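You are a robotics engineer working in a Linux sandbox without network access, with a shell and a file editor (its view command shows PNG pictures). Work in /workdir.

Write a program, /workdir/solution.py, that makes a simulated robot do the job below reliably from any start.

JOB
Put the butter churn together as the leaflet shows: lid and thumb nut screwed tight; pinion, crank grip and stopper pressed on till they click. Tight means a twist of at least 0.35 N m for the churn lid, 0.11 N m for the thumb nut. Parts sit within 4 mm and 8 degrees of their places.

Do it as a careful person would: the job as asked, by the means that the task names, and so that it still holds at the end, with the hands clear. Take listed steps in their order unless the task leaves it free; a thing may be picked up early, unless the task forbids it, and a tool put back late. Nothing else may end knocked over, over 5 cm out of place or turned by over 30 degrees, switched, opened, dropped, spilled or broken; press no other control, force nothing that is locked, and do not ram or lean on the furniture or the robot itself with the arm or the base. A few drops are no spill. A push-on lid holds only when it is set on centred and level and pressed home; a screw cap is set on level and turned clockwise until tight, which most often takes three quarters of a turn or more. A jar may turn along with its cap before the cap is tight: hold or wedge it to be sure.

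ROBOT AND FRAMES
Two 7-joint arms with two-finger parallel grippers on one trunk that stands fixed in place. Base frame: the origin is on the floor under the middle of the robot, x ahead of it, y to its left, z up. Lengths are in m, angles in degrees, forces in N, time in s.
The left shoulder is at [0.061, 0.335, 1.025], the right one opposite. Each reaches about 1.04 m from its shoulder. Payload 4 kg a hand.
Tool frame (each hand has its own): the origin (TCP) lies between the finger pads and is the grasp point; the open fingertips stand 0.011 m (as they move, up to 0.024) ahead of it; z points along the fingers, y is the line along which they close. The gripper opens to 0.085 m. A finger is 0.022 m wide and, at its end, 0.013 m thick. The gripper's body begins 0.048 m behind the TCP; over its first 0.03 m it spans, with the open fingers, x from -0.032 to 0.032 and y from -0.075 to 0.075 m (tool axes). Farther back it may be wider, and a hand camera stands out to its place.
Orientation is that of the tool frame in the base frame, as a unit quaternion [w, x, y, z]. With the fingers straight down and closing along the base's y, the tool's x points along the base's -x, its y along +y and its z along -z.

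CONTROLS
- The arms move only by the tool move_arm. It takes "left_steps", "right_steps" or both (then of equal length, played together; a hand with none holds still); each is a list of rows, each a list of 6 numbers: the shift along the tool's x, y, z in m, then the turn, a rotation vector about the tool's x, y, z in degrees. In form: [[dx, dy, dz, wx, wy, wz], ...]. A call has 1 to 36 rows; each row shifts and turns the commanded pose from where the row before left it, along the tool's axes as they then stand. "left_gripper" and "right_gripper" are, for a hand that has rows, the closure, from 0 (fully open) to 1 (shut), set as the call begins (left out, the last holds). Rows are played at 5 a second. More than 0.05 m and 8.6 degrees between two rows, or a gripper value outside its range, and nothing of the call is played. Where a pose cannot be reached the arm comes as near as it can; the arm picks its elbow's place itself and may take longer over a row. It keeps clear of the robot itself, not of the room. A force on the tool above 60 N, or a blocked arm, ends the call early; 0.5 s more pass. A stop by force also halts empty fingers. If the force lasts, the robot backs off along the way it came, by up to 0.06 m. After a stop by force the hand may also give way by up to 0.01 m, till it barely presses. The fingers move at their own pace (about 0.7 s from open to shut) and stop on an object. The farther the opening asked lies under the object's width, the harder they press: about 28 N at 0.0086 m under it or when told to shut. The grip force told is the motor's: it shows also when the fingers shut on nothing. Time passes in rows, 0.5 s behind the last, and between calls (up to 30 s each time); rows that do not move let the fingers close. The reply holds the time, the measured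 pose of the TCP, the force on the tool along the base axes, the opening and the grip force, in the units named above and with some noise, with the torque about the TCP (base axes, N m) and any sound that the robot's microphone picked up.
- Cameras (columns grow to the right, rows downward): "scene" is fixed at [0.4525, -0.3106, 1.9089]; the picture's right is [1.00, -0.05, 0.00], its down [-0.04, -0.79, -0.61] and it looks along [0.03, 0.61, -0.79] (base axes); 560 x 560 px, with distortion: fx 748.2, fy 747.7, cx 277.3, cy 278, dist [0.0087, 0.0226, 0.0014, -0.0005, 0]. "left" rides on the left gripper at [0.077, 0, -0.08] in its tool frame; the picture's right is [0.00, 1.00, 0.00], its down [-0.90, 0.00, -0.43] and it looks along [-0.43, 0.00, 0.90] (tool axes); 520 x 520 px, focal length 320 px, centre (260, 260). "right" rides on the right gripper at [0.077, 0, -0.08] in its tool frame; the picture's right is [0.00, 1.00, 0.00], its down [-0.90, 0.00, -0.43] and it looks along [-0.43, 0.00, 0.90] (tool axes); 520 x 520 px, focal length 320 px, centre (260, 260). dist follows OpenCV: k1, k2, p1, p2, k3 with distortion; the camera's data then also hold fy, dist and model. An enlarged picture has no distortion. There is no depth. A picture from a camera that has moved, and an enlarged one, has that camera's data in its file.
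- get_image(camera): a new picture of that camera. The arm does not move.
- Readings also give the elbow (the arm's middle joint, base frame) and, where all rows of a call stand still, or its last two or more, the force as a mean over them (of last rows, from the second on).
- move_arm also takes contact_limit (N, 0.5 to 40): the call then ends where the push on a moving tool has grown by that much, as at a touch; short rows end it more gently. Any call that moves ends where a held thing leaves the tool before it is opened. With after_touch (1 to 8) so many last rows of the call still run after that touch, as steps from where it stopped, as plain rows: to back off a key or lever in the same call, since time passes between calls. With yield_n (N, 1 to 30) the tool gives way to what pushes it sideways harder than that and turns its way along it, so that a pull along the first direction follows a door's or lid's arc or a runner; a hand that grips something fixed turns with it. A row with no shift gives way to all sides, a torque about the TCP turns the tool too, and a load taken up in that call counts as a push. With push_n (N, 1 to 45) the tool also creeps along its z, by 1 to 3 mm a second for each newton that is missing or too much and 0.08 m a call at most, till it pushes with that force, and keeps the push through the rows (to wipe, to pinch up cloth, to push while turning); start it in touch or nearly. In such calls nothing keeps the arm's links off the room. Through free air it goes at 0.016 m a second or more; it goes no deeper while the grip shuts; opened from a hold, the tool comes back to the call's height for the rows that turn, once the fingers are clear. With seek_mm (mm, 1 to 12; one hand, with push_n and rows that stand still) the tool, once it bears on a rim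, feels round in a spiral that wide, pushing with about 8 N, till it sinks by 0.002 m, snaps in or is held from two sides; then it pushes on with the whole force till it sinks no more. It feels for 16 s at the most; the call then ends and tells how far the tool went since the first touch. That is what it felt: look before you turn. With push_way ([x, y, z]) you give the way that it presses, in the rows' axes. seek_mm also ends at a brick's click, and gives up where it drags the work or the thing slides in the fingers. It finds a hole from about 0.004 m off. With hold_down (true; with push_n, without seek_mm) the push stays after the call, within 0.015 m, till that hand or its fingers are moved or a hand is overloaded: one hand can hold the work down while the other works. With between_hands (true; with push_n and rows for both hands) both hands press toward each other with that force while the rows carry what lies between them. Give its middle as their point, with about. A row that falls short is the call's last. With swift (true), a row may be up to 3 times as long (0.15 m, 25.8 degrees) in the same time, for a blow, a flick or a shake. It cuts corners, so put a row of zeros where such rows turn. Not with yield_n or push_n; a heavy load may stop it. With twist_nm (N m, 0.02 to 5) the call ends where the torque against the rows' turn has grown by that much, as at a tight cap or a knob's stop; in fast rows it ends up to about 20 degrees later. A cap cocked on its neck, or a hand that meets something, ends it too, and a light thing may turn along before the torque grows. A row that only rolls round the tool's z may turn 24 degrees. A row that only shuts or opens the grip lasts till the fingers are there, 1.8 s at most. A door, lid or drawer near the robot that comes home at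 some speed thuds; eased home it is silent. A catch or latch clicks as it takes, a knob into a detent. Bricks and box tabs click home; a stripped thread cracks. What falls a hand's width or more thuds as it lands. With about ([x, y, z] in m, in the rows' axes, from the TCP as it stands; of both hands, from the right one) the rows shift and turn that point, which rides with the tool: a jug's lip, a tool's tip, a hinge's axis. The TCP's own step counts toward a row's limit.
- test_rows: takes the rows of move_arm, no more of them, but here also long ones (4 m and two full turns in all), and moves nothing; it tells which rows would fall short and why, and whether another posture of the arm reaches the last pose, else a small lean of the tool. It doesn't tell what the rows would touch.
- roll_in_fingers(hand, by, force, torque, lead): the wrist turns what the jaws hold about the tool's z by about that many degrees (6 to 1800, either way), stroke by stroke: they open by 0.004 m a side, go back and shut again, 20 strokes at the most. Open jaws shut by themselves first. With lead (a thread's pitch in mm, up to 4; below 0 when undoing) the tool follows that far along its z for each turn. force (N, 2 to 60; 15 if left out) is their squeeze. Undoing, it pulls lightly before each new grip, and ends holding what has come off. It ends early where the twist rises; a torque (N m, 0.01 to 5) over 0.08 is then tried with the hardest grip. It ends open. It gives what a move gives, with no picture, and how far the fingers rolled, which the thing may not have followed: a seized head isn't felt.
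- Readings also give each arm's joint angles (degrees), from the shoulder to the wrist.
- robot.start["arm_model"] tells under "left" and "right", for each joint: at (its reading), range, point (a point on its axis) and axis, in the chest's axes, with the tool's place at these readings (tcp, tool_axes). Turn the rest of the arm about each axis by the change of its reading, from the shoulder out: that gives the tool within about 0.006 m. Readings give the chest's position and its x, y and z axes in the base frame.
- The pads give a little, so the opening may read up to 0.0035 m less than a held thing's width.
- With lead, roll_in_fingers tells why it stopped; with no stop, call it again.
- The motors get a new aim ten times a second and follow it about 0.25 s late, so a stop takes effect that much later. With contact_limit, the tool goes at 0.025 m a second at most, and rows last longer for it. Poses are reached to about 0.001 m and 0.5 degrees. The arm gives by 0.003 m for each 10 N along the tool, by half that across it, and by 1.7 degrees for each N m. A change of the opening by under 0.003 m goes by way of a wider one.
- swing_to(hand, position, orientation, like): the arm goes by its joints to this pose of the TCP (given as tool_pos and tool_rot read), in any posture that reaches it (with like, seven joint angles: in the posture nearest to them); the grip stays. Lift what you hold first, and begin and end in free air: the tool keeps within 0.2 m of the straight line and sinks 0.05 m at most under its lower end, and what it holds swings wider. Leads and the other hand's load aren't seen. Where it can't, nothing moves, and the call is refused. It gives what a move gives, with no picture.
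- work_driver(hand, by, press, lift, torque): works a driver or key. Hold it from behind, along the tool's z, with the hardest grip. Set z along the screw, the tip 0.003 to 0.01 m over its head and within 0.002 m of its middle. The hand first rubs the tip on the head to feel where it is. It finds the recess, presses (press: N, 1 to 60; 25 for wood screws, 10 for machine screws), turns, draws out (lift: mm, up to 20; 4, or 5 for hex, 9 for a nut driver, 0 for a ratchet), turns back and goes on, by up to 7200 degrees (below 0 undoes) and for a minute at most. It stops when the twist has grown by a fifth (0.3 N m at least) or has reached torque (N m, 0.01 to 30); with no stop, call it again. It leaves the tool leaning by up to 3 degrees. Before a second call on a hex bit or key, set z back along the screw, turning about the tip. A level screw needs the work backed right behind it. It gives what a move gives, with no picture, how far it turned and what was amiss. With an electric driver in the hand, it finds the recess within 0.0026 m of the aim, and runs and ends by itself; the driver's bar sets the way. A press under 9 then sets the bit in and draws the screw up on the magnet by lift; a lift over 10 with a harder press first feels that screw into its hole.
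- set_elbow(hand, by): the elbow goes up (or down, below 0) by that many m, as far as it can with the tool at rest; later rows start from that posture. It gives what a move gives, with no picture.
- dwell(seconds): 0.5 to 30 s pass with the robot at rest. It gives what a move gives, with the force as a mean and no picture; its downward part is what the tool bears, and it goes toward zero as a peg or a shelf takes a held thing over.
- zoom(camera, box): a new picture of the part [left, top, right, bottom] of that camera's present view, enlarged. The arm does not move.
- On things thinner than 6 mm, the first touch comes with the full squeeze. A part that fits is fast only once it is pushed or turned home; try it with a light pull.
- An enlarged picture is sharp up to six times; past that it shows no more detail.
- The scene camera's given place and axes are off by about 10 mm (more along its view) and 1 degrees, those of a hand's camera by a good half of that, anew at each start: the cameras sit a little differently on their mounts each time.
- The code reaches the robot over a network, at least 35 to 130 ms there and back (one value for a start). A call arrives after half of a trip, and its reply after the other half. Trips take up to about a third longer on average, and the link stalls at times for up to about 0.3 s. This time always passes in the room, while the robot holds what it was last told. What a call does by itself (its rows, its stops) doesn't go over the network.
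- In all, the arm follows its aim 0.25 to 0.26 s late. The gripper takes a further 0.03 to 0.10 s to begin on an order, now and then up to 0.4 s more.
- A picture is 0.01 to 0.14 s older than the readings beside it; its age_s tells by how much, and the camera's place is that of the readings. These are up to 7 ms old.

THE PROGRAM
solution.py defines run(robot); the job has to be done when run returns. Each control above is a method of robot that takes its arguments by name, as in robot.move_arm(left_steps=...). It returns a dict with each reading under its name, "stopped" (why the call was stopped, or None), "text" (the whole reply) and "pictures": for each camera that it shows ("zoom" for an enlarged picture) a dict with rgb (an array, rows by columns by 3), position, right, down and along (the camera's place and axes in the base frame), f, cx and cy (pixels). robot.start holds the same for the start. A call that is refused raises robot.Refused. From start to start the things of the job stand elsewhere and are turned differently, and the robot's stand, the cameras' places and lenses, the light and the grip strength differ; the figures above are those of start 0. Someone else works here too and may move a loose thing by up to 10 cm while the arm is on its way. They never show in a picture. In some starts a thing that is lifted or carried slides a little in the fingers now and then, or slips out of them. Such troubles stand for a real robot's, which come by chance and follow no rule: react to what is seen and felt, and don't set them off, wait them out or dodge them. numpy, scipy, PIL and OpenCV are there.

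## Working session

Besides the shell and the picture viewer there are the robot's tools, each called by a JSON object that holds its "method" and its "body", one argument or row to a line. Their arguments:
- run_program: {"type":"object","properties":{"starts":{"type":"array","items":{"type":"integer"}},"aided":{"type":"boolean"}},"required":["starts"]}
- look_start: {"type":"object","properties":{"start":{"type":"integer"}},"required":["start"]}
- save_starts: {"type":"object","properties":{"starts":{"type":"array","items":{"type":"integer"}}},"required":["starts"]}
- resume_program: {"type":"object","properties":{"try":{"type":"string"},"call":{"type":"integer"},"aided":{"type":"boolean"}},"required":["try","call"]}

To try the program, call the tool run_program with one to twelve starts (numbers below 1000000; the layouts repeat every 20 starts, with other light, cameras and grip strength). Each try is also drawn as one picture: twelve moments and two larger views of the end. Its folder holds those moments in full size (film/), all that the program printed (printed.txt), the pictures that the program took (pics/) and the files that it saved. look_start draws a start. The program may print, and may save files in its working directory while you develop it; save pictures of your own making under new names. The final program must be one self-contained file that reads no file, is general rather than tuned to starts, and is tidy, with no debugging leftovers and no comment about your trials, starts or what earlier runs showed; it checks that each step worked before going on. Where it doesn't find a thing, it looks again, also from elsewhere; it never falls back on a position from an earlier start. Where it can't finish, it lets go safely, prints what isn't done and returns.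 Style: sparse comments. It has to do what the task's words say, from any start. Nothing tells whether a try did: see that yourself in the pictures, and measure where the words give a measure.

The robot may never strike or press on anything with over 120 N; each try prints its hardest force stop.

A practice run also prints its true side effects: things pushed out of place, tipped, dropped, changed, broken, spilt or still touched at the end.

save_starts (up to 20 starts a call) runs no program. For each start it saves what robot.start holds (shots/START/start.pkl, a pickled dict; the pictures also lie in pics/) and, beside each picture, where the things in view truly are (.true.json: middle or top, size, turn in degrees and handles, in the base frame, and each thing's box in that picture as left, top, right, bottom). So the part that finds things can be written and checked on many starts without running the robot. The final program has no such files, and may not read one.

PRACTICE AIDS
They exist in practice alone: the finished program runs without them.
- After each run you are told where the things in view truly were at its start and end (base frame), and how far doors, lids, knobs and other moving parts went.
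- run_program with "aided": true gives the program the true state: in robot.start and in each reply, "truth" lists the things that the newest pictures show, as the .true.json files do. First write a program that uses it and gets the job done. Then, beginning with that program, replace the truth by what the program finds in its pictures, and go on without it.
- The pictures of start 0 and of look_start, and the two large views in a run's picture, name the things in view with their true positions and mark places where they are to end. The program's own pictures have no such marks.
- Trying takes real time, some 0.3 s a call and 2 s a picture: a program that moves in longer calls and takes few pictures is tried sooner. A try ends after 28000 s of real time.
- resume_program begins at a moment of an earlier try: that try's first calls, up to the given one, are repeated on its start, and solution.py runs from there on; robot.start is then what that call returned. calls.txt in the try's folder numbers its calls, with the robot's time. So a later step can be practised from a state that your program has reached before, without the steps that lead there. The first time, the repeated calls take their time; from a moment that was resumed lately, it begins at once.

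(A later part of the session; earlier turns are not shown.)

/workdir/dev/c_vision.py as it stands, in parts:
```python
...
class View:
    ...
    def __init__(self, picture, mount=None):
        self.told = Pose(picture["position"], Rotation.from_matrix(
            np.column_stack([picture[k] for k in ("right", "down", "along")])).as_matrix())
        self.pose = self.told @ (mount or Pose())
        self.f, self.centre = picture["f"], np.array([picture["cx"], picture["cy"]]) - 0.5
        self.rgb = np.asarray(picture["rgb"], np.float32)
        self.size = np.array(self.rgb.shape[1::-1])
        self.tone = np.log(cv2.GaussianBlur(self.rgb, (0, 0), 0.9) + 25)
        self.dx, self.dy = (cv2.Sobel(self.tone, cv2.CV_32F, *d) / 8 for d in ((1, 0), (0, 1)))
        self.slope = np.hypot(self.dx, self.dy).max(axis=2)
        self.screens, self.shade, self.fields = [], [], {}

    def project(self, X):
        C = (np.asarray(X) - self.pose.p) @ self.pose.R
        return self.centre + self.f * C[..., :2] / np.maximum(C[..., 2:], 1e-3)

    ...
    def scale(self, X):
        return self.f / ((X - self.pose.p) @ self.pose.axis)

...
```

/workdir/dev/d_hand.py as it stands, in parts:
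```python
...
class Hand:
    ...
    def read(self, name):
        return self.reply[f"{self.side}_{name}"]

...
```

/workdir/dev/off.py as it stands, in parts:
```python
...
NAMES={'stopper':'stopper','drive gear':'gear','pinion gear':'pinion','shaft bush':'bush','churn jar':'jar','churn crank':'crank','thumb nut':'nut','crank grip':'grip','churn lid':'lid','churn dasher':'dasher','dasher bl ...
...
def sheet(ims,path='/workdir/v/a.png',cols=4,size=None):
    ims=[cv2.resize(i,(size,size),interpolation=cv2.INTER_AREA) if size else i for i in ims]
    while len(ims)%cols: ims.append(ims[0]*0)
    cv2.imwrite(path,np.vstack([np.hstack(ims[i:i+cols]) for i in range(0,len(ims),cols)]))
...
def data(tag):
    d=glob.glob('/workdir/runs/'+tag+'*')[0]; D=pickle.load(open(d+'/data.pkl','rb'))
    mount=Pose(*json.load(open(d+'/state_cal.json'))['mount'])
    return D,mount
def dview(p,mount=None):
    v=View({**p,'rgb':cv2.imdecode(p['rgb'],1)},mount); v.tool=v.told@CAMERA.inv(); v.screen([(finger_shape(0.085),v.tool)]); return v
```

```bash
cd /workdir && cat dev/d_hand.py dev/z_dev.py dev/e10.py dev/e11.py dev/off.py
```

```text
# -------------------------------------------------------------------- hand

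FINGERS_DOWN = np.diag([-1.0, 1.0, -1.0])
CAMERA = Pose((0.077, 0, -0.08), turn((0, 1, 0), -25.4) @ spin(90))
PICTURE = 520
FOCAL = 320.0
WIDEST = 0.085
SHOULDER = np.array([0.061, 0.335, 1.025])
UPPER_ARM, FOREARM, TOOL_LENGTH, REACH = 0.421, 0.314, 0.31, 0.727
STILL = [0.0] * 6


def pointing(yaw, lean=0.0):
    """Fingers down; `lean` tips them away from the camera's side."""
    return spin(yaw) @ FINGERS_DOWN @ turn((0, 1, 0), -lean)


def tip_reach(opening):
    """How far the fingertips stand ahead of the TCP."""
    return np.sqrt(0.057 ** 2 - (opening / 2 - 0.006) ** 2) - 0.033


def finger_shape(opening):
    half, tip = opening / 2 / MM, tip_reach(opening) / MM
    return Shape([box(64, 150, -100, -48)] + [
        box(length, thick, z0, z1, at=(0, side * (half + gap + thick / 2), 0))
        for side in (-1, 1) for length, thick, gap, z0, z1 in ((23, 18, -0.5, tip - 39, tip + 0.5),
                                                               (40, 45, 1, -50, tip - 36))])


def hand_boxes(opening, load=None):
    """Opposite corners of boxes about the hand and the points `load`, drawn out backwards; tool frame."""
    half, tip = opening / 2, tip_reach(opening)
    boxes = [(-0.011, half, 0.011, half + 0.014, tip), (-0.011, -half - 0.014, 0.011, -half, tip),
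             (-0.02, half, 0.02, half + 0.03, tip - 0.03), (-0.02, -half - 0.03, 0.02, -half, tip - 0.03),
             (-0.032, -0.075, 0.032, 0.075, -0.04), (-0.075, -0.025, 0.11, 0.025, -0.068),
             (-0.05, -0.05, 0.09, 0.05, -0.11)]
    if load is not None:
        boxes.append((*load.min(0)[:2], *load.max(0)))
    boxes = np.array(boxes)
    return np.column_stack([boxes[:, :2], np.full(len(boxes), -0.4)]), boxes[:, 2:]


def lowest(tool, boxes):
    low, high = boxes
    return tool.p[2] + np.minimum(low * tool.R[2], high * tool.R[2]).sum(axis=1).min()


def clearance(tool, boxes, points):
    low, high = boxes
    P = tool.inv()(points)[:, None]
    out = np.maximum(low - P, P - high)
    return float((np.linalg.norm(np.maximum(out, 0), axis=2) + np.minimum(out.max(axis=2), 0)).min(initial=1))


def backed(tool, rise):
    """The tool drawn back along its axis until it is that much higher."""
    return tool.shifted(tool.axis * max(rise, 0) / tool.axis[2])


def stretch(tool):
    """How far the wrist would be from the shoulder."""
    return float(np.linalg.norm(tool.p - TOOL_LENGTH * tool.axis - SHOULDER))


def wrist_bend(tool):
    """The angle between forearm and tool, with the elbow as high as it goes."""
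    span = min(stretch(tool), UPPER_ARM + FOREARM)
    along = unit(tool.p - TOOL_LENGTH * tool.axis - SHOULDER)
    run = (span ** 2 + FOREARM ** 2 - UPPER_ARM ** 2) / (2 * span)
    drop = np.sqrt(max(FOREARM ** 2 - run ** 2, 0))
    return angle_between(run * along - drop * unit(UP - along * along[2]), tool.axis)


def reachable(tool, spare=0.0):
    return 0.27 < stretch(tool) < REACH - spare and wrist_bend(tool) < 112


def wrist_turn(tool):
    """The hand's yaw against the arm's own bearing; the wrist's range is about -340 to 0."""
    return wrap(bearing(-tool.R[:, 0]) - bearing(tool.p - SHOULDER) + 170) - 170


def blend(a, b, share):
    """A pose between two, turning the way that the wrist can."""
    swing = wrist_turn(b) + bearing(b.p - SHOULDER) - wrist_turn(a) - bearing(a.p - SHOULDER)
    rest = Rotation.from_matrix((spin(swing) @ a.R).T @ b.R).as_rotvec()
    return Pose(a.p + share * (b.p - a.p), spin(share * swing) @ a.R @ Rotation.from_rotvec(share * rest).as_matrix())


def within_reach(tool):
    """The nearest pose that the arm can take: less lean toward the shoulder, else nearer or farther."""
    for _ in range(60):
        if reachable(tool):
            break
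        out = unit((tool.p - SHOULDER) * [1, 1, 0])
        if stretch(tool) < 0.3:
            tool = tool.shifted(0.005 * out)
        elif tool.axis @ out < -0.01:
            tool = tool.turned(turn(np.cross(out, UP), 1), tool.p)
        else:
            tool = tool.shifted(-0.005 * out)
    return tool


def way_out(tool, rise):
    """Poses that draw the tool back along its axis, as far as the arm lets it."""
    return [within_reach(backed(tool, r)) for r in np.linspace(0, rise, 2 + int(max(rise, 0) / 0.06))[1:]]


class Trouble(Exception):
    """A step did not go as planned; it can be begun afresh."""


class Lost(Trouble):
    """What the hand held has left it."""


class GiveUp(Exception):
    """The job cannot be finished."""


class Hand:
    """One arm. Rows count from the commanded pose, so `aim` keeps an estimate of it."""

    def __init__(self, robot, side):
        self.robot, self.side = robot, side
        self.reply = robot.start
        self.aim = self.pose
        self.mount = Pose()
        self.heard = ""

    def read(self, name):
        return self.reply[f"{self.side}_{name}"]

    @property
    def pose(self):
        w, x, y, z = self.read("tool_rot")
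        return Pose(self.read("tool_pos"), Rotation.from_quat([x, y, z, w]).as_matrix())

    @property
    def opening(self):
        return self.read("opening")

    def note(self, reply):
        self.reply = reply
        self.heard += " " + str(reply.get("heard", ""))
        return reply["stopped"]

    def play(self, rows, opening=None, **options):
        if opening is not None:
            options[f"{self.side}_gripper"] = float(np.clip(1 - opening / WIDEST, 0, 1))
        for i in range(0, len(rows), 36):
            chunk = np.array(rows[i:i + 36], float)
            stopped = self.note(self.robot.move_arm(**{f"{self.side}_steps": chunk.tolist()}, **options))
            if chunk.any() or "push_n" in options:
                self.follow(chunk)
            if stopped and "left the tool" in stopped:
                raise Lost("it left the fingers")
            if "out of reach" in self.reply["text"]:
                raise Trouble("out of reach")
            if stopped and not {"contact_limit", "twist_nm", "seek_mm"} & set(options):
                raise Trouble(stopped)
            if stopped:
                return stopped
        return None

    def follow(self, rows):
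        for row in rows:
            self.aim = self.aim @ small_move(np.concatenate([row[:3], np.radians(row[3:])]))
        off = self.aim.inv() @ self.pose
        error = np.concatenate([off.p, Rotation.from_matrix(off.R).as_rotvec()])
        large = np.abs(error) > np.repeat([2 * MM, np.radians(1.2)], 3)
        self.aim = self.aim @ small_move(error * np.where(large, 1, 0.25))

    def rows(self, path, speed=0.03, rate=8.2):
        """Rows through the poses of `path`, each at most `speed` m and `rate` degrees."""
        rows, here = [], self.aim
        for goal in path:
            swing = Rotation.from_matrix(here.R.T @ goal.R).as_rotvec(degrees=True)
            shift = goal.p - here.p
            n = int(max(np.linalg.norm(shift) / speed, np.linalg.norm(swing) / rate)) + 1
            R = here.R
            for _ in range(n):
                rows.append(np.concatenate([R.T @ shift, swing]) / n)
                R = R @ Rotation.from_rotvec(swing / n, degrees=True).as_matrix()
            here = goal
        return rows

    def go(self, *path, opening=None, speed=0.03, **options):
        rows = self.rows(path, speed)
        return self.play(rows[:-1] + [0.7 * rows[-1], 0.3 * rows[-1], STILL], opening, **options)

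    def set_fingers(self, opening):
        self.play([STILL], opening)

    def press(self, force, rows=(STILL,) * 5, **options):
        return self.play(list(rows), push_n=float(force), push_way=(self.aim.R.T @ -UP).tolist(), **options)

    def clockwise(self, angle, pivot, rate):
        """Rows that turn the tool about the upright through `pivot`."""
        turns = np.linspace(0, angle, int(np.ceil(angle / rate)) + 1)[1:]
        return self.rows([self.aim.turned(spin(-a), pivot) for a in turns])

    def lift_elbow(self):
        self.note(self.robot.set_elbow(hand=self.side, by=0.15))
        self.aim = self.pose

    def shows(self, point):
        x, y, z = (self.pose @ CAMERA).inv()(point)
        u, v = FOCAL * x / z, FOCAL * y / z
        return z > 0 and abs(u) < 215 and -215 < v < (170 if abs(u) < 1000 * self.opening - 20 else 25)

    def look(self, point=None, size=None, box=None):
        """A picture of `size` m about `point`, or of a box of the camera's view."""
        if box is None:
            camera = self.pose @ CAMERA @ self.mount
            x, y, z = camera.inv()(point)
            half = int(np.clip(FOCAL * size / z / 2, 43, PICTURE / 2))
            u, v = np.clip(PICTURE / 2 + FOCAL * np.array([x, y]) / z, half, PICTURE - half).astype(int)
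            box = (u - half, v - half, u + half, v + half)
        reply = self.robot.zoom(camera=self.side, box=[int(b) for b in box])
        view = View(reply["pictures"]["zoom"], self.mount)
        view.tool = view.told @ CAMERA.inv()
        view.screen([(finger_shape(self.opening), view.tool)])
        return view


# dev hooks
import pickle, json, time, traceback, functools
np.set_printoptions(precision=4, suppress=True, linewidth=200)
NAMES={'stopper':'stopper','drive gear':'gear','pinion gear':'pinion','shaft bush':'bush','churn jar':'jar','churn crank':'crank','thumb nut':'nut','crank grip':'grip','churn lid':'lid','churn dasher':'dasher','dasher block':'block'}
LOG=open('log.txt','w'); DEPTH=[0]; SPY=[None]; SNAP=[]
def log(*a): print(' '*DEPTH[0]+' '.join(str(x) for x in a),file=LOG,flush=True)
def ps(p): return f'({p.p[0]*1e3:.1f},{p.p[1]*1e3:.1f},{p.p[2]*1e3:.1f} yaw {p.yaw:.1f} tilt {p.tilt:.1f})'
def fmt(v):
    if isinstance(v,Pose): return ps(v)
    if isinstance(v,Fit): return f'Fit{ps(v.pose)} s={v.score:.2f}'
    if isinstance(v,(float,np.floating)): return f'{v:.4f}'
    if isinstance(v,(tuple,list)): return '['+','.join(fmt(x) for x in v[:6])+']'
    if isinstance(v,(str,int,bool,np.bool_,type(None))) or isinstance(v,np.ndarray) and v.size<8: return str(v)
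    return type(v).__name__
def truepose(t):
    n=NAMES[t['name']]; R=spin(t['yaw']); p=np.array([*t['centre'][:2],t['foot_top_z'][0]])
    if n=='crank': p-=R[:,0]*.030
    if n=='jar': p+=R[:,0]*.0265
    return Pose(p,R)
class Spy:
    def __init__(s,r,n=0):
        s.r=r; s.start=r.start; s.last=r.start; s.Refused=r.Refused; s.n=n; s.truth={}; s.upd(r.start); SPY[0]=s
    def upd(s,r):
        for t in r.get('truth') or []: s.truth[t['name']]=t
    def __getattr__(s,k):
        def f(**a):
            s.n+=1
            r=s.last=getattr(s.r,k)(**a); s.upd(r)
            args={x:(len(y) if 'steps' in x else round(y,3) if isinstance(y,float) else y) for x,y in a.items() if x!='push_way'}
            if 'left_tool_pos' in r:
                w,x,y,z=r['left_tool_rot']; p=Pose(r['left_tool_pos'],Rotation.from_quat([x,y,z,w]).as_matrix()@FINGERS_DOWN)
                extra=[l for l in r['text'].split('\n') if not l.startswith(('t:','left_','right_','chest','left joints allow','right joints allow','stops so far','hardest'))]
                log(f"#{s.n} t{r['t']} {k}",str(args).replace("'",'').replace('left_',''),ps(p),'F',r['left_ft_force'],'Tz',r['left_wrist_torque'][2],'w',r['left_opening'],'q7',r['left_joint angles'][6],'el',np.round(r['left_elbow'],2).tolist(),*[e[:400] for e in extra])
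            return r
        return f
def trace(cls,*names):
    for n in names:
        def mk(f,n):
            @functools.wraps(f)
            def g(self,*a,**k):
                log('>',n,*[fmt(x) for x in a if not isinstance(x,View)]); DEPTH[0]+=1
                try: r=f(self,*a,**k)
                except Exception as e: DEPTH[0]-=1; log('!',n,repr(e)); raise
                DEPTH[0]-=1
                if r is not None: log('<',n,fmt(r),('in_hand '+ps(Pose(R=FINGERS_DOWN)@self.in_hand) if n=='check_grip' else ''))
                return r
            return g
        if hasattr(cls,n): setattr(cls,n,mk(getattr(cls,n),n))
_look=Hand.look
def look(self,*a,**k):
    v=_look(self,*a,**k); v.n=SPY[0].n; v.opening=self.opening; return v
Hand.look=look
_refine=refine
def refine(views,shape,pose,*a,**k):
    f=_refine(views,shape,pose,*a,**k)
    name=[n for n in SHAPES if SHAPES[n] is shape]
    for v in views:
        SNAP.append(dict(n=getattr(v,'n',0),name=name[0] if name else '?',guess=(pose.p,pose.R),pose=(f.pose.p,f.pose.R),cam=(v.pose.p,v.pose.R),score=f.score,opening=getattr(v,'opening',0),U=[m[0].project(f.pose(m[1])).astype('f2') for m in f.matches if m[0] is v]))
    return f
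def state(job):
    enc=lambda p: None if p is None else [p.p.tolist(),p.R.tolist()]
    d=dict(n=SPY[0].n,mount=enc(job.hand.mount),at={k:enc(v) for k,v in job.at.items()},in_hand=enc(job.in_hand))
    d['plain']={k:(float(v) if isinstance(v,np.floating) else v) for k,v in vars(job).items() if isinstance(v,(str,float,int,list,type(None))) and k!='in_hand'}
    return d
def mark(job,tag):
    json.dump(state(job),open(f'state_{tag}.json','w'),default=lambda o:o.tolist() if hasattr(o,'tolist') else None); log('MARK',tag,'call',SPY[0].n)
def restore(job,d):
    dec=lambda p: None if p is None else Pose(*p)
    job.hand.mount=dec(d['mount']); job.at={k:dec(v) for k,v in d['at'].items()}; job.in_hand=dec(d['in_hand']); vars(job).update(d['plain'])
_locate=locate
def locate(view,shape,*a,**k):
    f=_locate(view,shape,*a,**k); log('locate',[n for n in SHAPES if SHAPES[n] is shape],fmt(f)); return f
def finish(): pickle.dump(SNAP,open('snap.pkl','wb'))

def tr(*names):
    for t in SPY[0].truth.values():
        if NAMES.get(t['name']) in names: log('TRUTH',t['name'],t['centre'],t['yaw'],'tilt',t.get('tilt'),t['foot_top_z'],t['size'] if 'size' in t else '')
trace(Job,'pick','check_grip','sight','shaft_tip','release','slide_on','put_down','sight_in_place','screw_lid','screw_nut','fit','search')
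def search(self,name):
    r=SPY[0].get_image(camera='scene'); tr(name)
    t=[t for t in SPY[0].truth.values() if NAMES.get(t['name'])==name][0]
    p=truepose(t)
    if abs(p.p[2]-0.74)>0.002 and name not in ('dasher','lid'): raise GiveUp(f'not upright {t}')
    if name in self.churn: self.put(name,p.at_height(self.at[name].p[2]))
    else: self.at[name]=p
Job.search=search
def run(robot):
    robot=Spy(robot); job=Job(robot); hand=job.hand
    try:
        R=Hand(robot,'right'); R.go(Pose((0.28,-0.1,1.15),pointing(0))); job.hand.reply=R.reply
        robot.get_image(camera='scene')
        job.at={NAMES[k]:truepose(t) for k,t in robot.truth.items() if k in NAMES}
        job.calibrate(); log('table',job.table,'mount',job.hand.mount.p); mark(job,'cal')
        for name in ORDER:
            for k in range(3):
                try:
                    job.fit(name); tr(name,'jar'); mark(job,name); break
                except Lost as e:
                    print(name,'lost at',ps(hand.pose),robot.last['t']); job.held=None; job.at.pop(name,None)
                    robot.move_arm(left_steps=[STILL]*5,left_gripper=0); hand.reply=robot.last; hand.look(box=(0,0,520,520))
                    job.travel(Pose((0.3,0.4,1.1),pointing(0)))
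                except Trouble as e:
                    print(name,e); hand.go(hand.pose.raised(0.05))
            else: return
        job.travel(Pose((0.35,0.45,1.1),pointing(0)))
        robot.get_image(camera='scene'); tr(*ORDER,'jar'); print('done',robot.last['t'])
    except GiveUp as e: print('give up',e)
    finally: finish()
POINTS=(((0.40,0.58,1.08),0,0),((0.60,0.36,1.07),-20,0),((0.62,0.40,1.06),-135,0),((0.44,0.60,1.08),-135,0))
def run(robot):
    robot=Spy(robot); job=Job(robot); hand=job.hand; D=[]
    def keep(tag,**k):
        p=dict(robot.last['pictures']['zoom']); p['rgb']=cv2.imencode('.png',np.asarray(p['rgb']))[1]; p.update(tag=tag,truth=dict(robot.truth),**k); D.append(p)
    def collect(tag):
        for k,(p,yaw,lean) in enumerate(POINTS):
            job.travel(Pose(p,pointing(yaw,lean)),0.085)
            v=hand.look(box=(0,0,520,520)); keep(tag+' wide',k=k)
            for point,r in blobs(v,0.74,[])[:16]:
                hand.look(point,0.1+3.5*r); keep(tag+' zoom',k=k,point=point,r=r)
    try:
        R=Hand(robot,'right'); R.go(Pose((0.28,-0.1,1.15),pointing(0))); job.hand.reply=R.reply
        robot.get_image(camera='scene')
        job.at={NAMES[k]:truepose(t) for k,t in robot.truth.items() if k in NAMES}
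        collect('first')
        job.calibrate(); mark(job,'cal')
        rng=np.random.default_rng(int(job.at['jar'].p[0]*1e4))
        for name in ('stopper','gear','pinion','bush','crank','nut','grip','dasher','lid'):
            try:
                job.pick(name)
                p=hand.pose.p.copy(); p[:2]+=max(0,0.90-p[0]-p[1])/2
                h=rng.uniform(0.03,0.17); p[2]+=h
                if name=='dasher': p[:2]=0.3*p[:2]+0.7*np.array([0.36,0.62])
                tilt=rng.uniform(0,25); R=turn(spin(rng.uniform(0,360))[:,0],tilt)
                job.travel(within_reach(Pose(p,R@hand.pose.R)))
                q=job.load; hand.set_fingers(0.085); job.held=None; job.at.pop(name); hand.play([STILL]*5); hand.go(within_reach(hand.pose.raised(0.1)))
                hand.look(box=(0,0,520,520)); robot.get_image(camera='scene')
                t=[t for t in robot.truth.values() if NAMES.get(t['name'])==name][0]
                log('DROP',name,f'h {q.p[2]-.74:.3f} tilt {tilt:.0f} moved {np.linalg.norm(q(SHAPES[name].middle)[:2]-t["centre"][:2]):.3f}',t['centre'],t['yaw'],'tilt',t['tilt'],t['foot_top_z'])
            except (Trouble,GiveUp) as e:
                log('FAIL',name,e); job.held=None; hand.set_fingers(0.06); hand.go(hand.pose.raised(0.08))
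        robot.get_image(camera='scene')
        collect('dropped')
    finally:
        finish(); pickle.dump(D,open('data.pkl','wb'))
import pickle,sys,time,os,glob,json
for f in ['a_geom','b_shapes','b2_parts','c_vision','c2_search','d_hand','f_job']:
    if os.path.exists(f'/workdir/dev/{f}.py'): exec(compile(open(f'/workdir/dev/{f}.py').read(),f,'exec'))
np.set_printoptions(precision=4, suppress=True, linewidth=160)
NAMES={'stopper':'stopper','drive gear':'gear','pinion gear':'pinion','shaft bush':'bush','churn jar':'jar','churn crank':'crank','thumb nut':'nut','crank grip':'grip','churn lid':'lid','churn dasher':'dasher','dasher block':'block'}
def ps(p): return f'({p.p[0]*1e3:.1f},{p.p[1]*1e3:.1f},{p.p[2]*1e3:.1f} yaw {p.yaw:.1f} tilt {p.tilt:.1f})'
def draw(view,items,k=1,text=''):
    im=cv2.resize(view.rgb[:,:,::-1].astype('uint8'),None,fx=k,fy=k).copy()
    for shape,pose in items:
        P,U,N=view.outline(shape,pose,edge_gap(shape))
        for u in U: cv2.circle(im,tuple(((u+.5)*k-.5).round().astype(int)),1,(0,255,0),-1)
    cv2.putText(im,text,(5,22),0,0.7,(0,0,255),2)
    return im
def sheet(ims,path='/workdir/v/a.png',cols=4,size=None):
    ims=[cv2.resize(i,(size,size),interpolation=cv2.INTER_AREA) if size else i for i in ims]
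    while len(ims)%cols: ims.append(ims[0]*0)
    cv2.imwrite(path,np.vstack([np.hstack(ims[i:i+cols]) for i in range(0,len(ims),cols)]))
def truepose(t):
    n=NAMES[t['name']]; R=spin(t['yaw']); p=np.array([*t['centre'][:2],t['foot_top_z'][0]])
    if n=='crank': p-=R[:,0]*.030
    if n=='jar': p+=R[:,0]*.0265
    return Pose(p,R)
class Run:
    def __init__(s,tag):
        s.dir=glob.glob('/workdir/runs/'+tag+'*')[0]; s.S=pickle.load(open(s.dir+'/snap.pkl','rb'))
        files=sorted(glob.glob(s.dir+'/pics/*_zoom.png'),key=lambda f:int(f.split('/')[-1].split('_')[0]))
        ns=[int(l.split()[0]) for l in open(s.dir+'/calls.txt') if l.split()[-1]=='zoom']
        s.F=dict(zip(ns[::-1],files[::-1]))
        c=glob.glob(s.dir+'/state_cal.json'); s.mount=Pose(*json.load(open(c[0]))['mount']) if c else Pose()
    def fits(s,name):
        last={}
        for x in s.S:
            if x['name']==name and (x['n'] not in last or x['score']>last[x['n']]['score']-0.05): last[x['n']]=x
        return last
    def view(s,n,opening=None):
        d=json.load(open(s.F[n][:-3]+'json')); d['rgb']=cv2.imread(s.F[n])[:,:,::-1]
        v=View(d,s.mount); v.tool=v.told@CAMERA.inv(); v.n=n
        o=[x['opening'] for x in s.S if x['n']==n]
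        v.screen([(finger_shape(opening or (o[0] if o else 0.085)),v.tool)])
        return v
def survey(tag):
    d=glob.glob('/workdir/runs/'+tag+'*')[0]
    return pickle.load(open(d+'/saved.pkl','rb')), pickle.load(open(d+'/mount.pkl','rb'))
def data(tag):
    d=glob.glob('/workdir/runs/'+tag+'*')[0]; D=pickle.load(open(d+'/data.pkl','rb'))
    mount=Pose(*json.load(open(d+'/state_cal.json'))['mount'])
    return D,mount
def dview(p,mount=None):
    v=View({**p,'rgb':cv2.imdecode(p['rgb'],1)},mount); v.tool=v.told@CAMERA.inv(); v.screen([(finger_shape(0.085),v.tool)]); return v
```

```bash
cd /workdir && cat dev/f_job.py
```

```text
# --------------------------------------------------------------- the bench

GOOD = 0.45


def size_of(name):
    return 2 * SHAPES[name].reach + 0.03


def best(fits):
    return max(fits, key=lambda fit: fit.score)


def turns_of(shape, swing):
    """The turns at which a shape is worth trying when its yaw may be off by `swing` degrees."""
    if shape.period == 0:
        return [0]
    step = min(shape.period / 5, 4)
    count = int(min(swing, shape.period / 2) / step)
    return np.arange(-count, count + 1) * step


def locate(view, shape, guess, reach, swing, freedom=(3, 3, 0.05, 0, 0, 6)):
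    coarse = best(slide(view, shape, guess @ Pose(R=spin(a)), reach) for a in turns_of(shape, swing))
    return refine([view], shape, coarse.pose, freedom if shape.period else freedom[:5] + (0,))


def solve_mount(sights, mount):
    """The camera's mounting error and the table's height, from fits of still things in many pictures."""
    names = sorted({name for name, _ in sights})
    places = [np.median([fit.pose.p for n, fit in sights if n == name], axis=0) for name in names]

    def misfit(x):
        out = []
        for name, fit in sights:
            view, P, U, N, weight = fit.matches[0]
            view.pose = view.told @ mount @ small_move(x[:6])
            k = 7 + 2 * names.index(name)
            pose = Pose((*x[k:k + 2], x[6]), fit.pose.R)
            out.append(((view.project(pose(P)) - U) * N).sum(axis=1) * weight / view.scale(pose.p))
        return np.concatenate(out) / (0.2 * MM)

    x = np.concatenate([np.zeros(6), [np.median([p[2] for p in places])], *(p[:2] for p in places)])
    for loss in ("soft_l1", "cauchy"):
        x = least_squares(misfit, x, loss=loss, x_scale=1e-3, max_nfev=40).x
    misfit(x)
    return mount @ small_move(x[:6]), x[6], {name: x[7 + 2 * k:9 + 2 * k] for k, name in enumerate(names)}


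class Bench:
    """Knows where things are, and moves the hand and what it holds among them."""

    def __init__(self, robot):
        self.robot = robot
        self.hand = Hand(robot, "left")
        self.table = 0.74
        self.at = {}
        self.churn = ["jar"]
        self.spots = []
        self.held, self.in_hand, self.grip_score = None, None, 0.0

    # ---- moving about

    def obstacles(self, *but):
        return np.vstack([np.zeros((1, 3))] + [pose(SHAPES[name].skin) for name, pose in self.at.items()
                                               if name not in but and name != self.held])

    def boxes(self, opening):
        return hand_boxes(opening, self.in_hand(SHAPES[self.held].skin) if self.held else None)

    def route(self, goal, opening):
        """Back off along the tool, cross at the lowest height that clears everything, and come down."""
        here, points = self.hand.aim, self.obstacles()
        boxes = self.boxes(max(opening or 0, self.hand.opening))
        floor = self.table + (0.055 if "lid" in self.churn else 0.1)
        for z in np.arange(min(here.p[2], goal.p[2]), self.table + 0.45, 0.015):
            start, end = backed(here, z - here.p[2]), backed(goal, z - goal.p[2])
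            count = 2 + int(np.linalg.norm(end.p - start.p) / 0.03 + abs(wrist_turn(end) - wrist_turn(start)) / 15)
            path = [within_reach(blend(start, end, s)) for s in np.linspace(0, 1, count)]
            if all(lowest(tool, boxes) > floor and clearance(tool, boxes, points[points[:, 2] > floor - 0.02]) > 0.02
                   for tool in path):
                break
        return way_out(here, z - here.p[2])[:-1] + path + way_out(goal, z - goal.p[2])[-2::-1] + [goal]

    def travel(self, goal, opening=None):
        self.hand.go(*self.route(goal, opening), opening=opening)

    def merit(self, tool, opening, points):
        """How good a place this is for the hand: room about it, the camera on the robot's side, little lean."""
        turned, boxes = wrist_turn(tool), hand_boxes(opening)
        if not (-300 < turned < -12 and reachable(tool, 0.012) and reachable(backed(tool, 0.06), 0.012)):
            return -np.inf
        near = points[np.linalg.norm(points - tool.p, axis=1) < 0.3]
        room = min(0.012, *(clearance(pose, boxes, near[near[:, 2] > lowest(pose, boxes)])
                            for pose in [tool] + way_out(tool, self.table + 0.24 - tool.p[2]))) / MM
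        return room + 4 * min(room - 3, 0) - max(0, -70 - turned) / 25 - abs(turned + 40) / 200 - (180 - tool.tilt) / 2

    # ---- looking

    def picture_of(self, name, pose=None):
        pose = pose or self.at[name]
        view = self.hand.look(pose(SHAPES[name].middle), size_of(name))
        self.screen(view, name, pose)
        return view

    def screen(self, view, name, pose):
        """Tell the view what may hide `name`."""
        view.screens = view.screens[:1] + [(SHAPES[other], at) for other, at in self.at.items()
                                           if other not in (name, self.held) and np.linalg.norm(at.p - pose.p) < 0.2]
        if self.held and self.held != name:
            view.screens.append((SHAPES[self.held], view.tool @ self.in_hand))

    def put(self, name, pose):
        """Note where a thing is; the churn moves as one."""
        if name in ("jar", "lid") and name in self.churn:
            move = pose @ self.at[name].inv()
            self.at.update({other: move @ self.at[other] for other in self.churn})
        self.at[name] = pose

    def sight(self, name, swing=12):
        fit = locate(self.picture_of(name), SHAPES[name], self.at[name], 0.008, swing)
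        if fit.score > GOOD:
            self.put(name, fit.pose)
        return fit.score > GOOD

    def calibrate(self):
        sights = []
        for p, yaw, lean in (((0.42, 0.50, 1.00), -20, 15), ((0.42, 0.50, 0.98), -90, -22),
                             ((0.42, 0.47, 1.00), -170, 0), ((0.52, 0.40, 0.98), -100, 0),
                             ((0.38, 0.58, 1.06), -10, 0)):
            self.travel(Pose(p, pointing(yaw, lean)))
            shown = [name for name in ("bush", "gear", "pinion", "nut", "stopper", "crank")
                     if name in self.at and self.hand.shows(self.at[name].p)]
            for name in shown[:3]:
                fit = locate(self.picture_of(name), SHAPES[name], self.at[name], 0.015, 8, (3, 3, 3, 0, 0, 6))
                if fit.score > GOOD:
                    sights.append((name, fit))
        for _ in range(2):
            self.hand.mount, self.table, places = solve_mount(sights, self.hand.mount)
            sights = [(name, refine([fit.matches[0][0]], SHAPES[name], Pose((*places[name], self.table), fit.pose.R),
                                    (2, 2, 0.01, 0, 0, 0), widths=(0.8, 0.4, 0.3))) for name, fit in sights]
        for name, pose in self.at.items():
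            self.at[name] = pose.at_height(self.table + (BLOCK_FOOT if name == "dasher" else 0))
        self.at.update({name: fit.pose for name, fit in sights})

    def check_grip(self):
        """Measure how the held part sits in the fingers; it may have slid or swung between them."""
        name, shape = self.held, SHAPES[self.held]
        if self.hand.opening < PARTS[name].width - 0.006:
            raise Lost("the fingers are empty")
        view = self.picture_of(name, self.hand.pose @ self.in_hand)
        axes, guess, spins = view.tool.R, view.tool @ self.in_hand, 4 if shape.period else 0
        fit = refine([view], shape, guess, (1.5, 1, 1, 0.7, 2, spins), axes)
        if fit.score < self.grip_score - 0.08:
            starts = [slide(view, shape, guess.turned(turn(axes[:, 1], a), view.tool.p).shifted(axes[:, 2] * d),
                            0.015, axes) for a in range(-30, 31, 6) for d in (0, 0.004, 0.008, 0.012)]
            starts.sort(key=lambda start: -start.score)
            fit = best([fit] + [refine([view], shape, start.pose, (4, 1, 4, 1, 5, spins), axes, (1.5, 1, 0.8, 0.4, 0.3))
                                for start in starts[:4]])
        self.in_hand, self.grip_score = view.tool.inv() @ fit.pose, fit.score
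        return fit

    # ---- picking up and putting down

    @property
    def load(self):
        return self.hand.pose @ self.in_hand

    def tool_for(self, place):
        return place @ self.in_hand.inv()

    def grasps(self, name, pose):
        part = PARTS[name]
        yaws = pose.yaw + np.array([0, 180]) if part.shape.period == 360 else np.arange(0, 360, 10)
        for yaw in yaws:
            for lean in (0, 8, 16, 24, 32, -8, -16, -24, -32):
                R = pointing(yaw, lean)
                tips = pose(part.hold) + UP * 0.009 * abs(np.sin(np.radians(lean)))
                yield Pose(tips - R[:, 2] * tip_reach(part.width), R)

    def close_on(self, name):
        self.hand.set_fingers(0)
        if abs(self.hand.opening - PARTS[name].width) > 0.004:
            self.hand.set_fingers(PARTS[name].width + 0.02)
            raise Trouble("the fingers missed it")
        self.held, self.in_hand = name, self.hand.pose.inv() @ self.at[name]

    def pick(self, name):
        hand, opening = self.hand, PARTS[name].width + 0.022
        planned, points = self.at[name], self.obstacles(name)
        grasp = max(self.grasps(name, planned), key=lambda tool: self.merit(tool, opening, points))
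        if self.merit(grasp, opening, points) < -40:
            raise GiveUp(f"there is no room to grasp the {name}")
        self.travel(backed(grasp, 0.06), opening)
        if not self.sight(name):
            del self.at[name]
            raise Trouble("it is not where it was")
        grasp = min(self.grasps(name, self.at[name]), key=lambda tool: np.linalg.norm(tool.R - grasp.R))
        hand.go(backed(grasp, 0.04))
        if hand.go(grasp, speed=0.005, contact_limit=6):
            raise Trouble("the fingers met something")
        self.close_on(name)
        self.spots.append(self.at[name].p[:2].tolist())
        hand.go(hand.aim.raised(0.03), speed=0.015)
        self.grip_score = GOOD + 0.15
        self.check_grip()

    def release(self, spare=0.012):
        name = self.held
        self.at[name] = self.load
        self.held = None
        self.hand.set_fingers(PARTS[name].width + spare)

    def best_place(self, places):
        """Of these places for the held part, the one where the hand is best off."""
        opening, points = PARTS[self.held].width + 0.012, self.obstacles()
        return max(places, key=lambda place: self.merit(self.tool_for(place), opening, points))

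    def lower(self, *places, force=6):
        """Carry the held part through `places` until it is stopped."""
        return self.hand.go(*(self.tool_for(place) for place in places), speed=0.005, contact_limit=force)

    def put_down(self):
        """Stand the held part on a spot that another has left, where it can be grasped from straight above."""
        name, points = self.held, self.obstacles()
        low = points[points[:, 2] > self.table - 0.01, :2]
        spots = [np.array(spot) for spot in self.spots]
        spots += [unit(SHOULDER[:2] - spot) * 0.05 + spot for spot in spots[-1:]]
        spots.sort(key=lambda spot: -min(np.linalg.norm(low - spot, axis=1).min(), 0.11)
                   + 2 * max(np.linalg.norm(spot - SHOULDER[:2]) - 0.62, 0)
                   + 0.05 * np.linalg.norm(spot - self.load.p[:2]))
        place = self.best_place([Pose((*spots[0], self.table), spin(a)) for a in range(0, 360, 10)])
        self.travel(backed(self.tool_for(place), 0.05))
        self.check_grip()
        self.hand.go(self.tool_for(place.raised(0.012)), speed=0.015)
        self.lower(place.raised(-0.004), force=3)
        self.release(0.02)
        self.at[name] = Pose((*self.at[name].p[:2], self.table), spin(self.at[name].yaw))

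    def fetch(self, name):
        """End with the part upright in fingers that point straight down."""
        for _ in range(4):
            if self.held:
                if angle_between(self.in_hand.axis, -UP) < 7:
                    return
                self.put_down()
            if name not in self.at:
                self.search(name)
            self.pick(name)
        raise Trouble("it cannot be grasped squarely")


# ----------------------------------------------------------------- the job

class Job(Bench):

    def hover(self, place, sighted, swing=12):
        """Bring the held part near `place`, with the camera over it, and sight the churn."""
        top = max(self.at[name](SHAPES[name].skin)[:, 2].max() for name in self.churn)
        tool = self.tool_for(place.at_height(top + 0.025))
        self.travel(tool.shifted(-(0.08 if self.held == "lid" else 0.045) * tool.R[:, 0]))
        if not self.sight(sighted, swing):
            self.search(sighted)
            raise Trouble("the churn is not where it was")

    def shaft_tip(self):
        view = self.picture_of("dasher")
        foot = self.at["jar"].p + UP * DASHER_FOOT
        guess = Pose(foot, spin(self.at["dasher"].yaw))
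        tip = guess((0, 0, SHAPES["dasher"].height))
        leaning = [guess.turned(turn(axis, a), foot) for a in (0.7, 1.4) for axis in
                   (spin(b)[:, 0] for b in range(0, 360, 45))]
        fit = best(refine([view], SHAPES["dasher"], pose, (0.3, 0.3, 0.3, 0.7, 0.7, 8), hinge=(0, 0, 0.012))
                   for pose in [guess] + leaning)
        self.at["dasher"] = fit.pose
        return fit.pose(guess.inv()(tip))

    def slide_on(self, seat, over):
        """Lower the held part from `over` onto its seat; whether it got there."""
        hand = self.hand
        if np.linalg.norm(self.load.p[:2] - over.p[:2]) > 0.005:
            self.travel(self.tool_for(over.raised(0.04)))
        hand.go(self.tool_for(over.raised(0.02 if self.held == "lid" else 0.006)), speed=0.01)
        for attempt in range(6):
            entering = self.load.p[2] > over.p[2] - 0.005 > seat.p[2]
            self.lower(*[over.raised(-0.007)] * int(entering), seat.raised(-0.002))
            before = self.load.p[2]
            hand.press(7)
            if self.load.p[2] < seat.p[2] + 0.002:
                return True
            if self.load.p[2] > before - 0.001:
                break
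        return False

    def fit_dasher(self):
        jar = self.at["jar"]
        place = self.best_place([Pose(jar.p + UP * DASHER_FOOT, spin(a)) for a in range(0, 360, 10)])
        self.hover(place, "jar")
        self.check_grip()
        seat = Pose(self.at["jar"].p + UP * DASHER_FOOT, place.R)
        self.travel(self.tool_for(seat.raised(0.14)))
        self.hand.go(self.tool_for(seat.raised(0.05)), speed=0.015)
        if not self.slide_on(seat, seat.raised(0.024)):
            raise Trouble("it does not enter the bearing")
        self.release(0.022)
        self.churn.append("dasher")

    def fit_lid(self):
        self.hover(self.at["jar"], "jar", 0)
        tip = self.shaft_tip()
        self.check_grip()
        seat = self.at["jar"] @ Pose(UP * LID_LOOSE, spin(-6))
        over = Pose(tip - UP * 0.014, seat.R)
        if not self.slide_on(seat, over):
            raise Trouble("it does not sit on the jar")
        self.screw_lid(seat.p)

    def regrip_lid(self):
        hand = self.hand
        grasp = hand.pose.turned(spin(180), self.load.p)
        self.release(0.016)
        hand.go(hand.pose.raised(0.085))
        hand.go(*(blend(hand.aim, grasp.raised(0.085), s) for s in (1 / 3, 2 / 3, 1)))
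        hand.lift_elbow()
        hand.go(grasp.raised(0.03), speed=0.015)
        hand.go(grasp, speed=0.005, contact_limit=6)
        self.close_on("lid")

    def screw_lid(self, axis):
        """Pressing down keeps the jar from turning along."""
        hand, top, snug, strained = self.hand, self.load.p[2], False, 0
        for _ in range(40):
            room = wrist_turn(hand.aim) + 275
            if room < 5:
                self.regrip_lid()
            elif not snug:
                snug = hand.press(14, hand.clockwise(room, axis, 8), twist_nm=0.17)
            else:
                hand.press(25 if strained < 8 else 35, hand.clockwise(4.5, axis, 1.5) + [STILL] * 3)
                strained += 1
                if hand.read("wrist_torque")[2] > 0.5:
                    break
        else:
            raise GiveUp("the lid does not get tight")
        if top - self.load.p[2] < 0.004:
            raise GiveUp("the lid binds on its thread")
        self.release(0.016)
        self.at["lid"] = Pose(self.at["jar"].p + UP * LID_TIGHT, spin(self.at["lid"].yaw))
        self.travel(Pose(self.at["lid"].p + UP * 0.15, pointing(self.at["jar"].yaw)))
        hand.lift_elbow()
        self.sight("lid", 30)
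        self.churn.append("lid")

    def seat(self, name):
        host, place, _ = SEATS[name]
        return self.at[host] @ Pose(np.multiply(place, MM))

    def yaws_for(self, name):
        """The crank points away from the handle and the gear's teeth fall between the pinion's."""
        if name == "crank":
            return [0]
        if name == "gear":
            phase = wrap(self.at["lid"].yaw - self.at["pinion"].yaw, 36) / 36
            return (np.arange(26) + phase - 0.5) * 360 / 26
        return range(0, 360, 10)

    def fit_on_lid(self, name):
        hand = self.hand
        place = self.best_place([self.seat(name) @ Pose(R=spin(a)) for a in self.yaws_for(name)])
        yaw = place.yaw - self.seat(name).yaw
        self.hover(place, "lid")
        if name == "grip":
            self.sight_in_place("crank")
        seat = self.seat(name) @ Pose(R=spin(yaw))
        over = seat.shifted(seat.axis * SEATS[name][2] * MM)
        if name == "bush":
            over.p[:2] = self.shaft_tip()[:2]
        self.check_grip()
        hand.heard = ""
        seated = self.slide_on(seat, over)
        if name in PRESSED and self.load.p[2] < over.p[2] - 0.003:
            for force in (10, 14, 20, 28):
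                if "snap" not in hand.heard:
                    hand.press(force)
            seated = "snap" in hand.heard
        if not seated:
            raise Trouble("it does not go on")
        if name == "nut":
            self.screw_nut()
        else:
            self.release()
        self.at[name] = Pose(seat.p - UP * NUT_TRAVEL * (name == "nut"), self.at[name].R)
        self.churn.append(name)
        hand.go(hand.pose.raised(0.06), speed=0.02)
        self.sight_in_place(name)

    def sight_in_place(self, name):
        view, shape, pose = self.picture_of(name), SHAPES[name], self.at[name]
        droops = (0, 3, 6) if name == "crank" else (0,)
        starts = [pose @ Pose(R=spin(a) @ turn((0, 1, 0), droop)) for a in turns_of(shape, 20) for droop in droops]
        coarse = best(slide(view, shape, start, 0.003) for start in starts)
        fit = refine([view], shape, coarse.pose, (1, 1, 1, 1.5, 1.5, 5 if shape.period else 0))
        self.at[name] = fit.pose
        return fit

    def screw_nut(self):
        hand = self.hand
        for _ in range(4):
            stopped = hand.note(self.robot.roll_in_fingers(hand=hand.side, by=1800, force=20, torque=0.16, lead=NUT_PITCH))
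            hand.aim = hand.pose
            if stopped:
                break
        self.at["nut"] = self.load
        self.held = None
        hand.set_fingers(0.04)

    def fit(self, name):
        self.fetch(name)
        {"dasher": self.fit_dasher, "lid": self.fit_lid}.get(name, lambda: self.fit_on_lid(name))()
```

```bash
cd /workdir && cat dev/t9.py dev/t10.py dev/t12.py dev/lg.sh dev/ov.py; ls v | head -50; ls runs | tail -30
```

```text
exec(open('/workdir/dev/off.py').read())
cv2.setNumThreads(1)
E_=dict(bush=17,nut=17,grip=17,pinion=15,stopper=15,crank=15,gear=29,dasher=34,lid=50,jar=66)
phase=sys.argv[1]; out=[]
for tag in sys.argv[2:]:
    D,mount=data('021_start'+tag)
    T={NAMES[k]:t for k,t in [p for p in D if p['tag'].startswith(phase)][-1]['truth'].items() if k in NAMES}
    for i,p in enumerate(D):
        if p['tag']!=phase+' zoom' or p['k'] not in((0,1,2,3) if phase=='first' else (0,2)): continue
        v=dview(p,None if phase=='first' else mount)
        d,true=min((np.linalg.norm(np.array(t['centre'][:2])-p['point'][:2])-0.5*max(t['size'][:2]),n) for n,t in T.items() if n!='block' and t['centre'][2]>.7)
        true=true if d<0.008 else '-'
        for n,e in E_.items():
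            if n in('lid','jar','dasher','crank','gear') and true!=n and (i%4 or phase!='first'): continue
            if not (0.55 if phase=='first' else 0.4)*e<p['r']*1e3<1.5*e: continue
            if phase!='first' and n in('lid','jar','dasher') and true!=n: continue
            t=time.time(); f=identify(v,n,p['point'],0.74,phase!='first'); t=time.time()-t
            err=np.linalg.norm(f.pose(SHAPES[n].middle)[:2]-T[n]['centre'][:2])
            out.append(dict(tag=tag,i=i,k=p['k'],true=true,name=n,score=f.score,err=err,tilt=f.pose.tilt,ttilt=T[n]['tilt'],dyaw=wrap(f.pose.yaw-T[n]['yaw']),col=colour_of(v,n,f.pose) if f.score>0 else np.zeros(3),ex=explained(v,SHAPES[n],f.pose),vis=in_sight(v,SHAPES[n],f.pose),t=t,r=p['r'],pose=(f.pose.p,f.pose.R),n=len(f.matches[0][1]) if f.matches else 0))
pickle.dump(out,open(f'/workdir/v/id_{phase}_{sys.argv[2]}.pkl','wb'))
import pickle,glob,sys,numpy as np
np.set_printoptions(precision=2,suppress=True,linewidth=200)
O=[o for f in glob.glob(f'/workdir/v/id_{sys.argv[1]}_*.pkl') for o in pickle.load(open(f,'rb'))]
O=[o for o in O if o['vis']>0.9]
for n in ['jar','lid','dasher','gear','crank','bush','nut','grip','pinion','stopper']:
    A=[o for o in O if o['name']==n]
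    if not A: continue
    for o in A: o['q']=np.sqrt(o['score']*o['ex'])
    ok=lambda o: o['err']<(0.015 if o['ttilt']<5 else .03) and (abs(o['tilt']-o['ttilt'])<10) and (n not in('lid','jar','crank') or o['ttilt']>0 or abs(o['dyaw'])<8)
    G=[o for o in A if ok(o)]; B=sorted([o for o in A if not ok(o)],key=lambda o:-o['q'])
    miss=[o for o in A if o['true']==n and not ok(o)]
    C=np.array([o['col'] for o in G if o['score']>.45] or [np.zeros(3)])
    pc=lambda k: np.percentile([o[k] for o in G] or [0],[0,10,50])
    print(f"{n}: t={np.mean([o['t'] for o in A]):.1f}s n={len(G)} s",pc('score'),'ex',pc('ex'),'q',pc('q'),'missed',len(miss),'col',C.min(0),C.max(0))
    print('     false:',*[f"{o['true']}:{o['score']:.2f}/{o['ex']:.2f}(e{o['err']*1e3:.0f},t{o['tilt']:.0f}/{o['ttilt']},y{o['dyaw']:.0f},{o['tag']}.{o['i']})" for o in B[:4]])
exec(open('/workdir/dev/off.py').read())
O=[o for f in glob.glob(f'/workdir/v/id_{sys.argv[1]}_*.pkl') for o in pickle.load(open(f,'rb'))]
ims=[];DD={}
for a in sys.argv[2:]:
    tag,i,n=a.split('.'); o=[o for o in O if o['tag']==tag and o['i']==int(i) and o['name']==n][0]
    if tag not in DD: DD[tag]=data('021_start'+tag)
    v=dview(DD[tag][0][int(i)],None if sys.argv[1]=='first' else DD[tag][1]); P=Pose(*o['pose'])
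    c=v.project(P(SHAPES[n].middle)); h=1.5*SHAPES[n].reach*v.scale(P.p); k=360/(2*h)
    M=np.float32([[k,0,180-k*c[0]],[0,k,180-k*c[1]]]); im=cv2.warpAffine(v.rgb[:,:,::-1].astype('uint8'),M,(360,360),flags=cv2.INTER_CUBIC)
    for u in v.outline(SHAPES[n],P,edge_gap(SHAPES[n])*1.5)[1]: cv2.circle(im,tuple((M@[*u,1]).round().astype(int).tolist()),1,(0,255,0),-1)
    cv2.putText(im,f"{a} {o['score']:.2f}",(5,20),0,.6,(0,0,255),2); ims.append(im)
sheet(ims,cols=4)
#!/bin/bash
# lg.sh RUN from-pattern nlines : compact log view
grep -m1 -A${3:-60} "$2" /workdir/runs/$1*/log.txt | sed 's/ el \[[^]]*\]//; s/move_arm //; s/ q7 [-0-9.]*//; s/the force on the tool changed by as much as was asked.*/TOUCH/; s/(left hand)//; s/steps: //; s/contact_limit/cl/' | grep -v "^ *[<>] \(sight\|check_grip\|release\) *\(True\|[a-z]* [0-9]*\|[a-z]*\|[0-9.]*\)\? *$" | cut -c1-${4:-230}
#!/usr/bin/env python3
# ov.py run [first last | n,n,n] -> v/a.png overlays of last fits per picture
import sys,pickle,cv2,glob,numpy as np
run=glob.glob('/workdir/runs/'+sys.argv[1]+'*')[0]; S=pickle.load(open(run+'/snap.pkl','rb'))
files=sorted(glob.glob(run+'/pics/*_zoom.png'),key=lambda f:int(f.split('/')[-1].split('_')[0]))
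ns=[int(l.split()[0]) for l in open(run+'/calls.txt') if l.split()[-1]=='zoom']
F=dict(zip(ns[::-1],files[::-1])); ns=sorted(F)
if len(sys.argv)>3: ns=[n for n in ns if int(sys.argv[2])<=n<=int(sys.argv[3])]
elif len(sys.argv)>2: ns=[int(x) for x in sys.argv[2].split(',')]
ims=[]
for n in ns:
    im=cv2.imread(F[n]); last={}
    for s in S:
        if s['n']==n and (s['name'] not in last or s['score']>last[s['name']]['score']-0.05): last[s['name']]=s
    for s in last.values():
        for U in s['U']:
            for u in U: cv2.circle(im,(int(round(float(u[0]))),int(round(float(u[1])))),1,(0,255,0),-1)
    cv2.putText(im,f'{n} '+' '.join(f"{k} {s['score']:.2f}" for k,s in last.items()),(5,22),0,0.7,(0,255,255),2)
    ims.append(im)
c=min(len(ims),3 if len(ims)<=6 else 4); sz=520 if len(ims)<=3 else 440 if len(ims)<=6 else 360
ims=[cv2.resize(i,(sz,sz),interpolation=cv2.INTER_AREA) for i in ims]
while len(ims)%c: ims.append(ims[0]*0)
cv2.imwrite('/workdir/v/a.png',np.vstack([np.hstack(ims[i:i+c]) for i in range(0,len(ims),c)]))
a.png
b.png
c0.png
c12.png
c18.png
c6.png
c9.png
g_block.png
g_bush.png
g_crank.png
g_dasher.png
g_gear.png
g_grip.png
g_jar.png
g_lid.png
g_nut.png
g_pinion.png
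g_stopper.png
id_first_7.pkl
id_first_8.pkl
init.pkl
mount0.pkl
o1.txt
o2.txt
ortho.png
scenes0.png
scenes12.png
scenes18.png
scenes6.png
008_start12
008_start17
008_start4
008_start5
008_start7
009_start2
010_start2
011_start2
012_start2
013_start2
014_start2
015_start2
016_start2
017_start2
018_start2
019_start2
020_start0
020_start1
020_start3
020_start4
020_start5
020_start6
021_start11
021_start13
021_start14
021_start15
021_start16
021_start7
021_start8
021_start9
```

```bash
cd /workdir && cat > dev/t14.py <<'E'
exec(open('/workdir/dev/off.py').read())
ims=[]
for phase,want in (('first','pinion'),('first','stopper'),('dropped','pinion'),('dropped','stopper')):
  for tag in '7 8 9 11 13 14 15 16'.split():
    D,mount=data('021_start'+tag)
    T={NAMES[k]:t for k,t in [p for p in D if p['tag'].startswith(phase)][-1]['truth'].items() if k in NAMES}
    c=[(np.linalg.norm(np.array(T[want]['centre'][:2])-p['point'][:2])>0.012, np.linalg.norm(p['position']-p['point']),i) for i,p in enumerate(D) if p['tag']==phase+' zoom']
    bad,_,i=min(c); v=dview(D[i],mount); X=np.array(T[want]['centre'])
    c=v.project(X); h=0.028*v.scale(X); k=170/(2*h)
    M=np.float32([[k,0,85-k*c[0]],[0,k,85-k*c[1]]]); im=cv2.warpAffine(v.rgb[:,:,::-1].astype('uint8'),M,(170,170),flags=cv2.INTER_CUBIC)
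    cv2.putText(im,f"{tag}.{i} t{T[want]['tilt']}",(2,12),0,.45,(0,0,255),1); ims.append(im*(not bad))
sheet(ims,cols=8)
E
OMP_NUM_THREADS=1 python3 dev/t14.py
```

```text
(no output)
```

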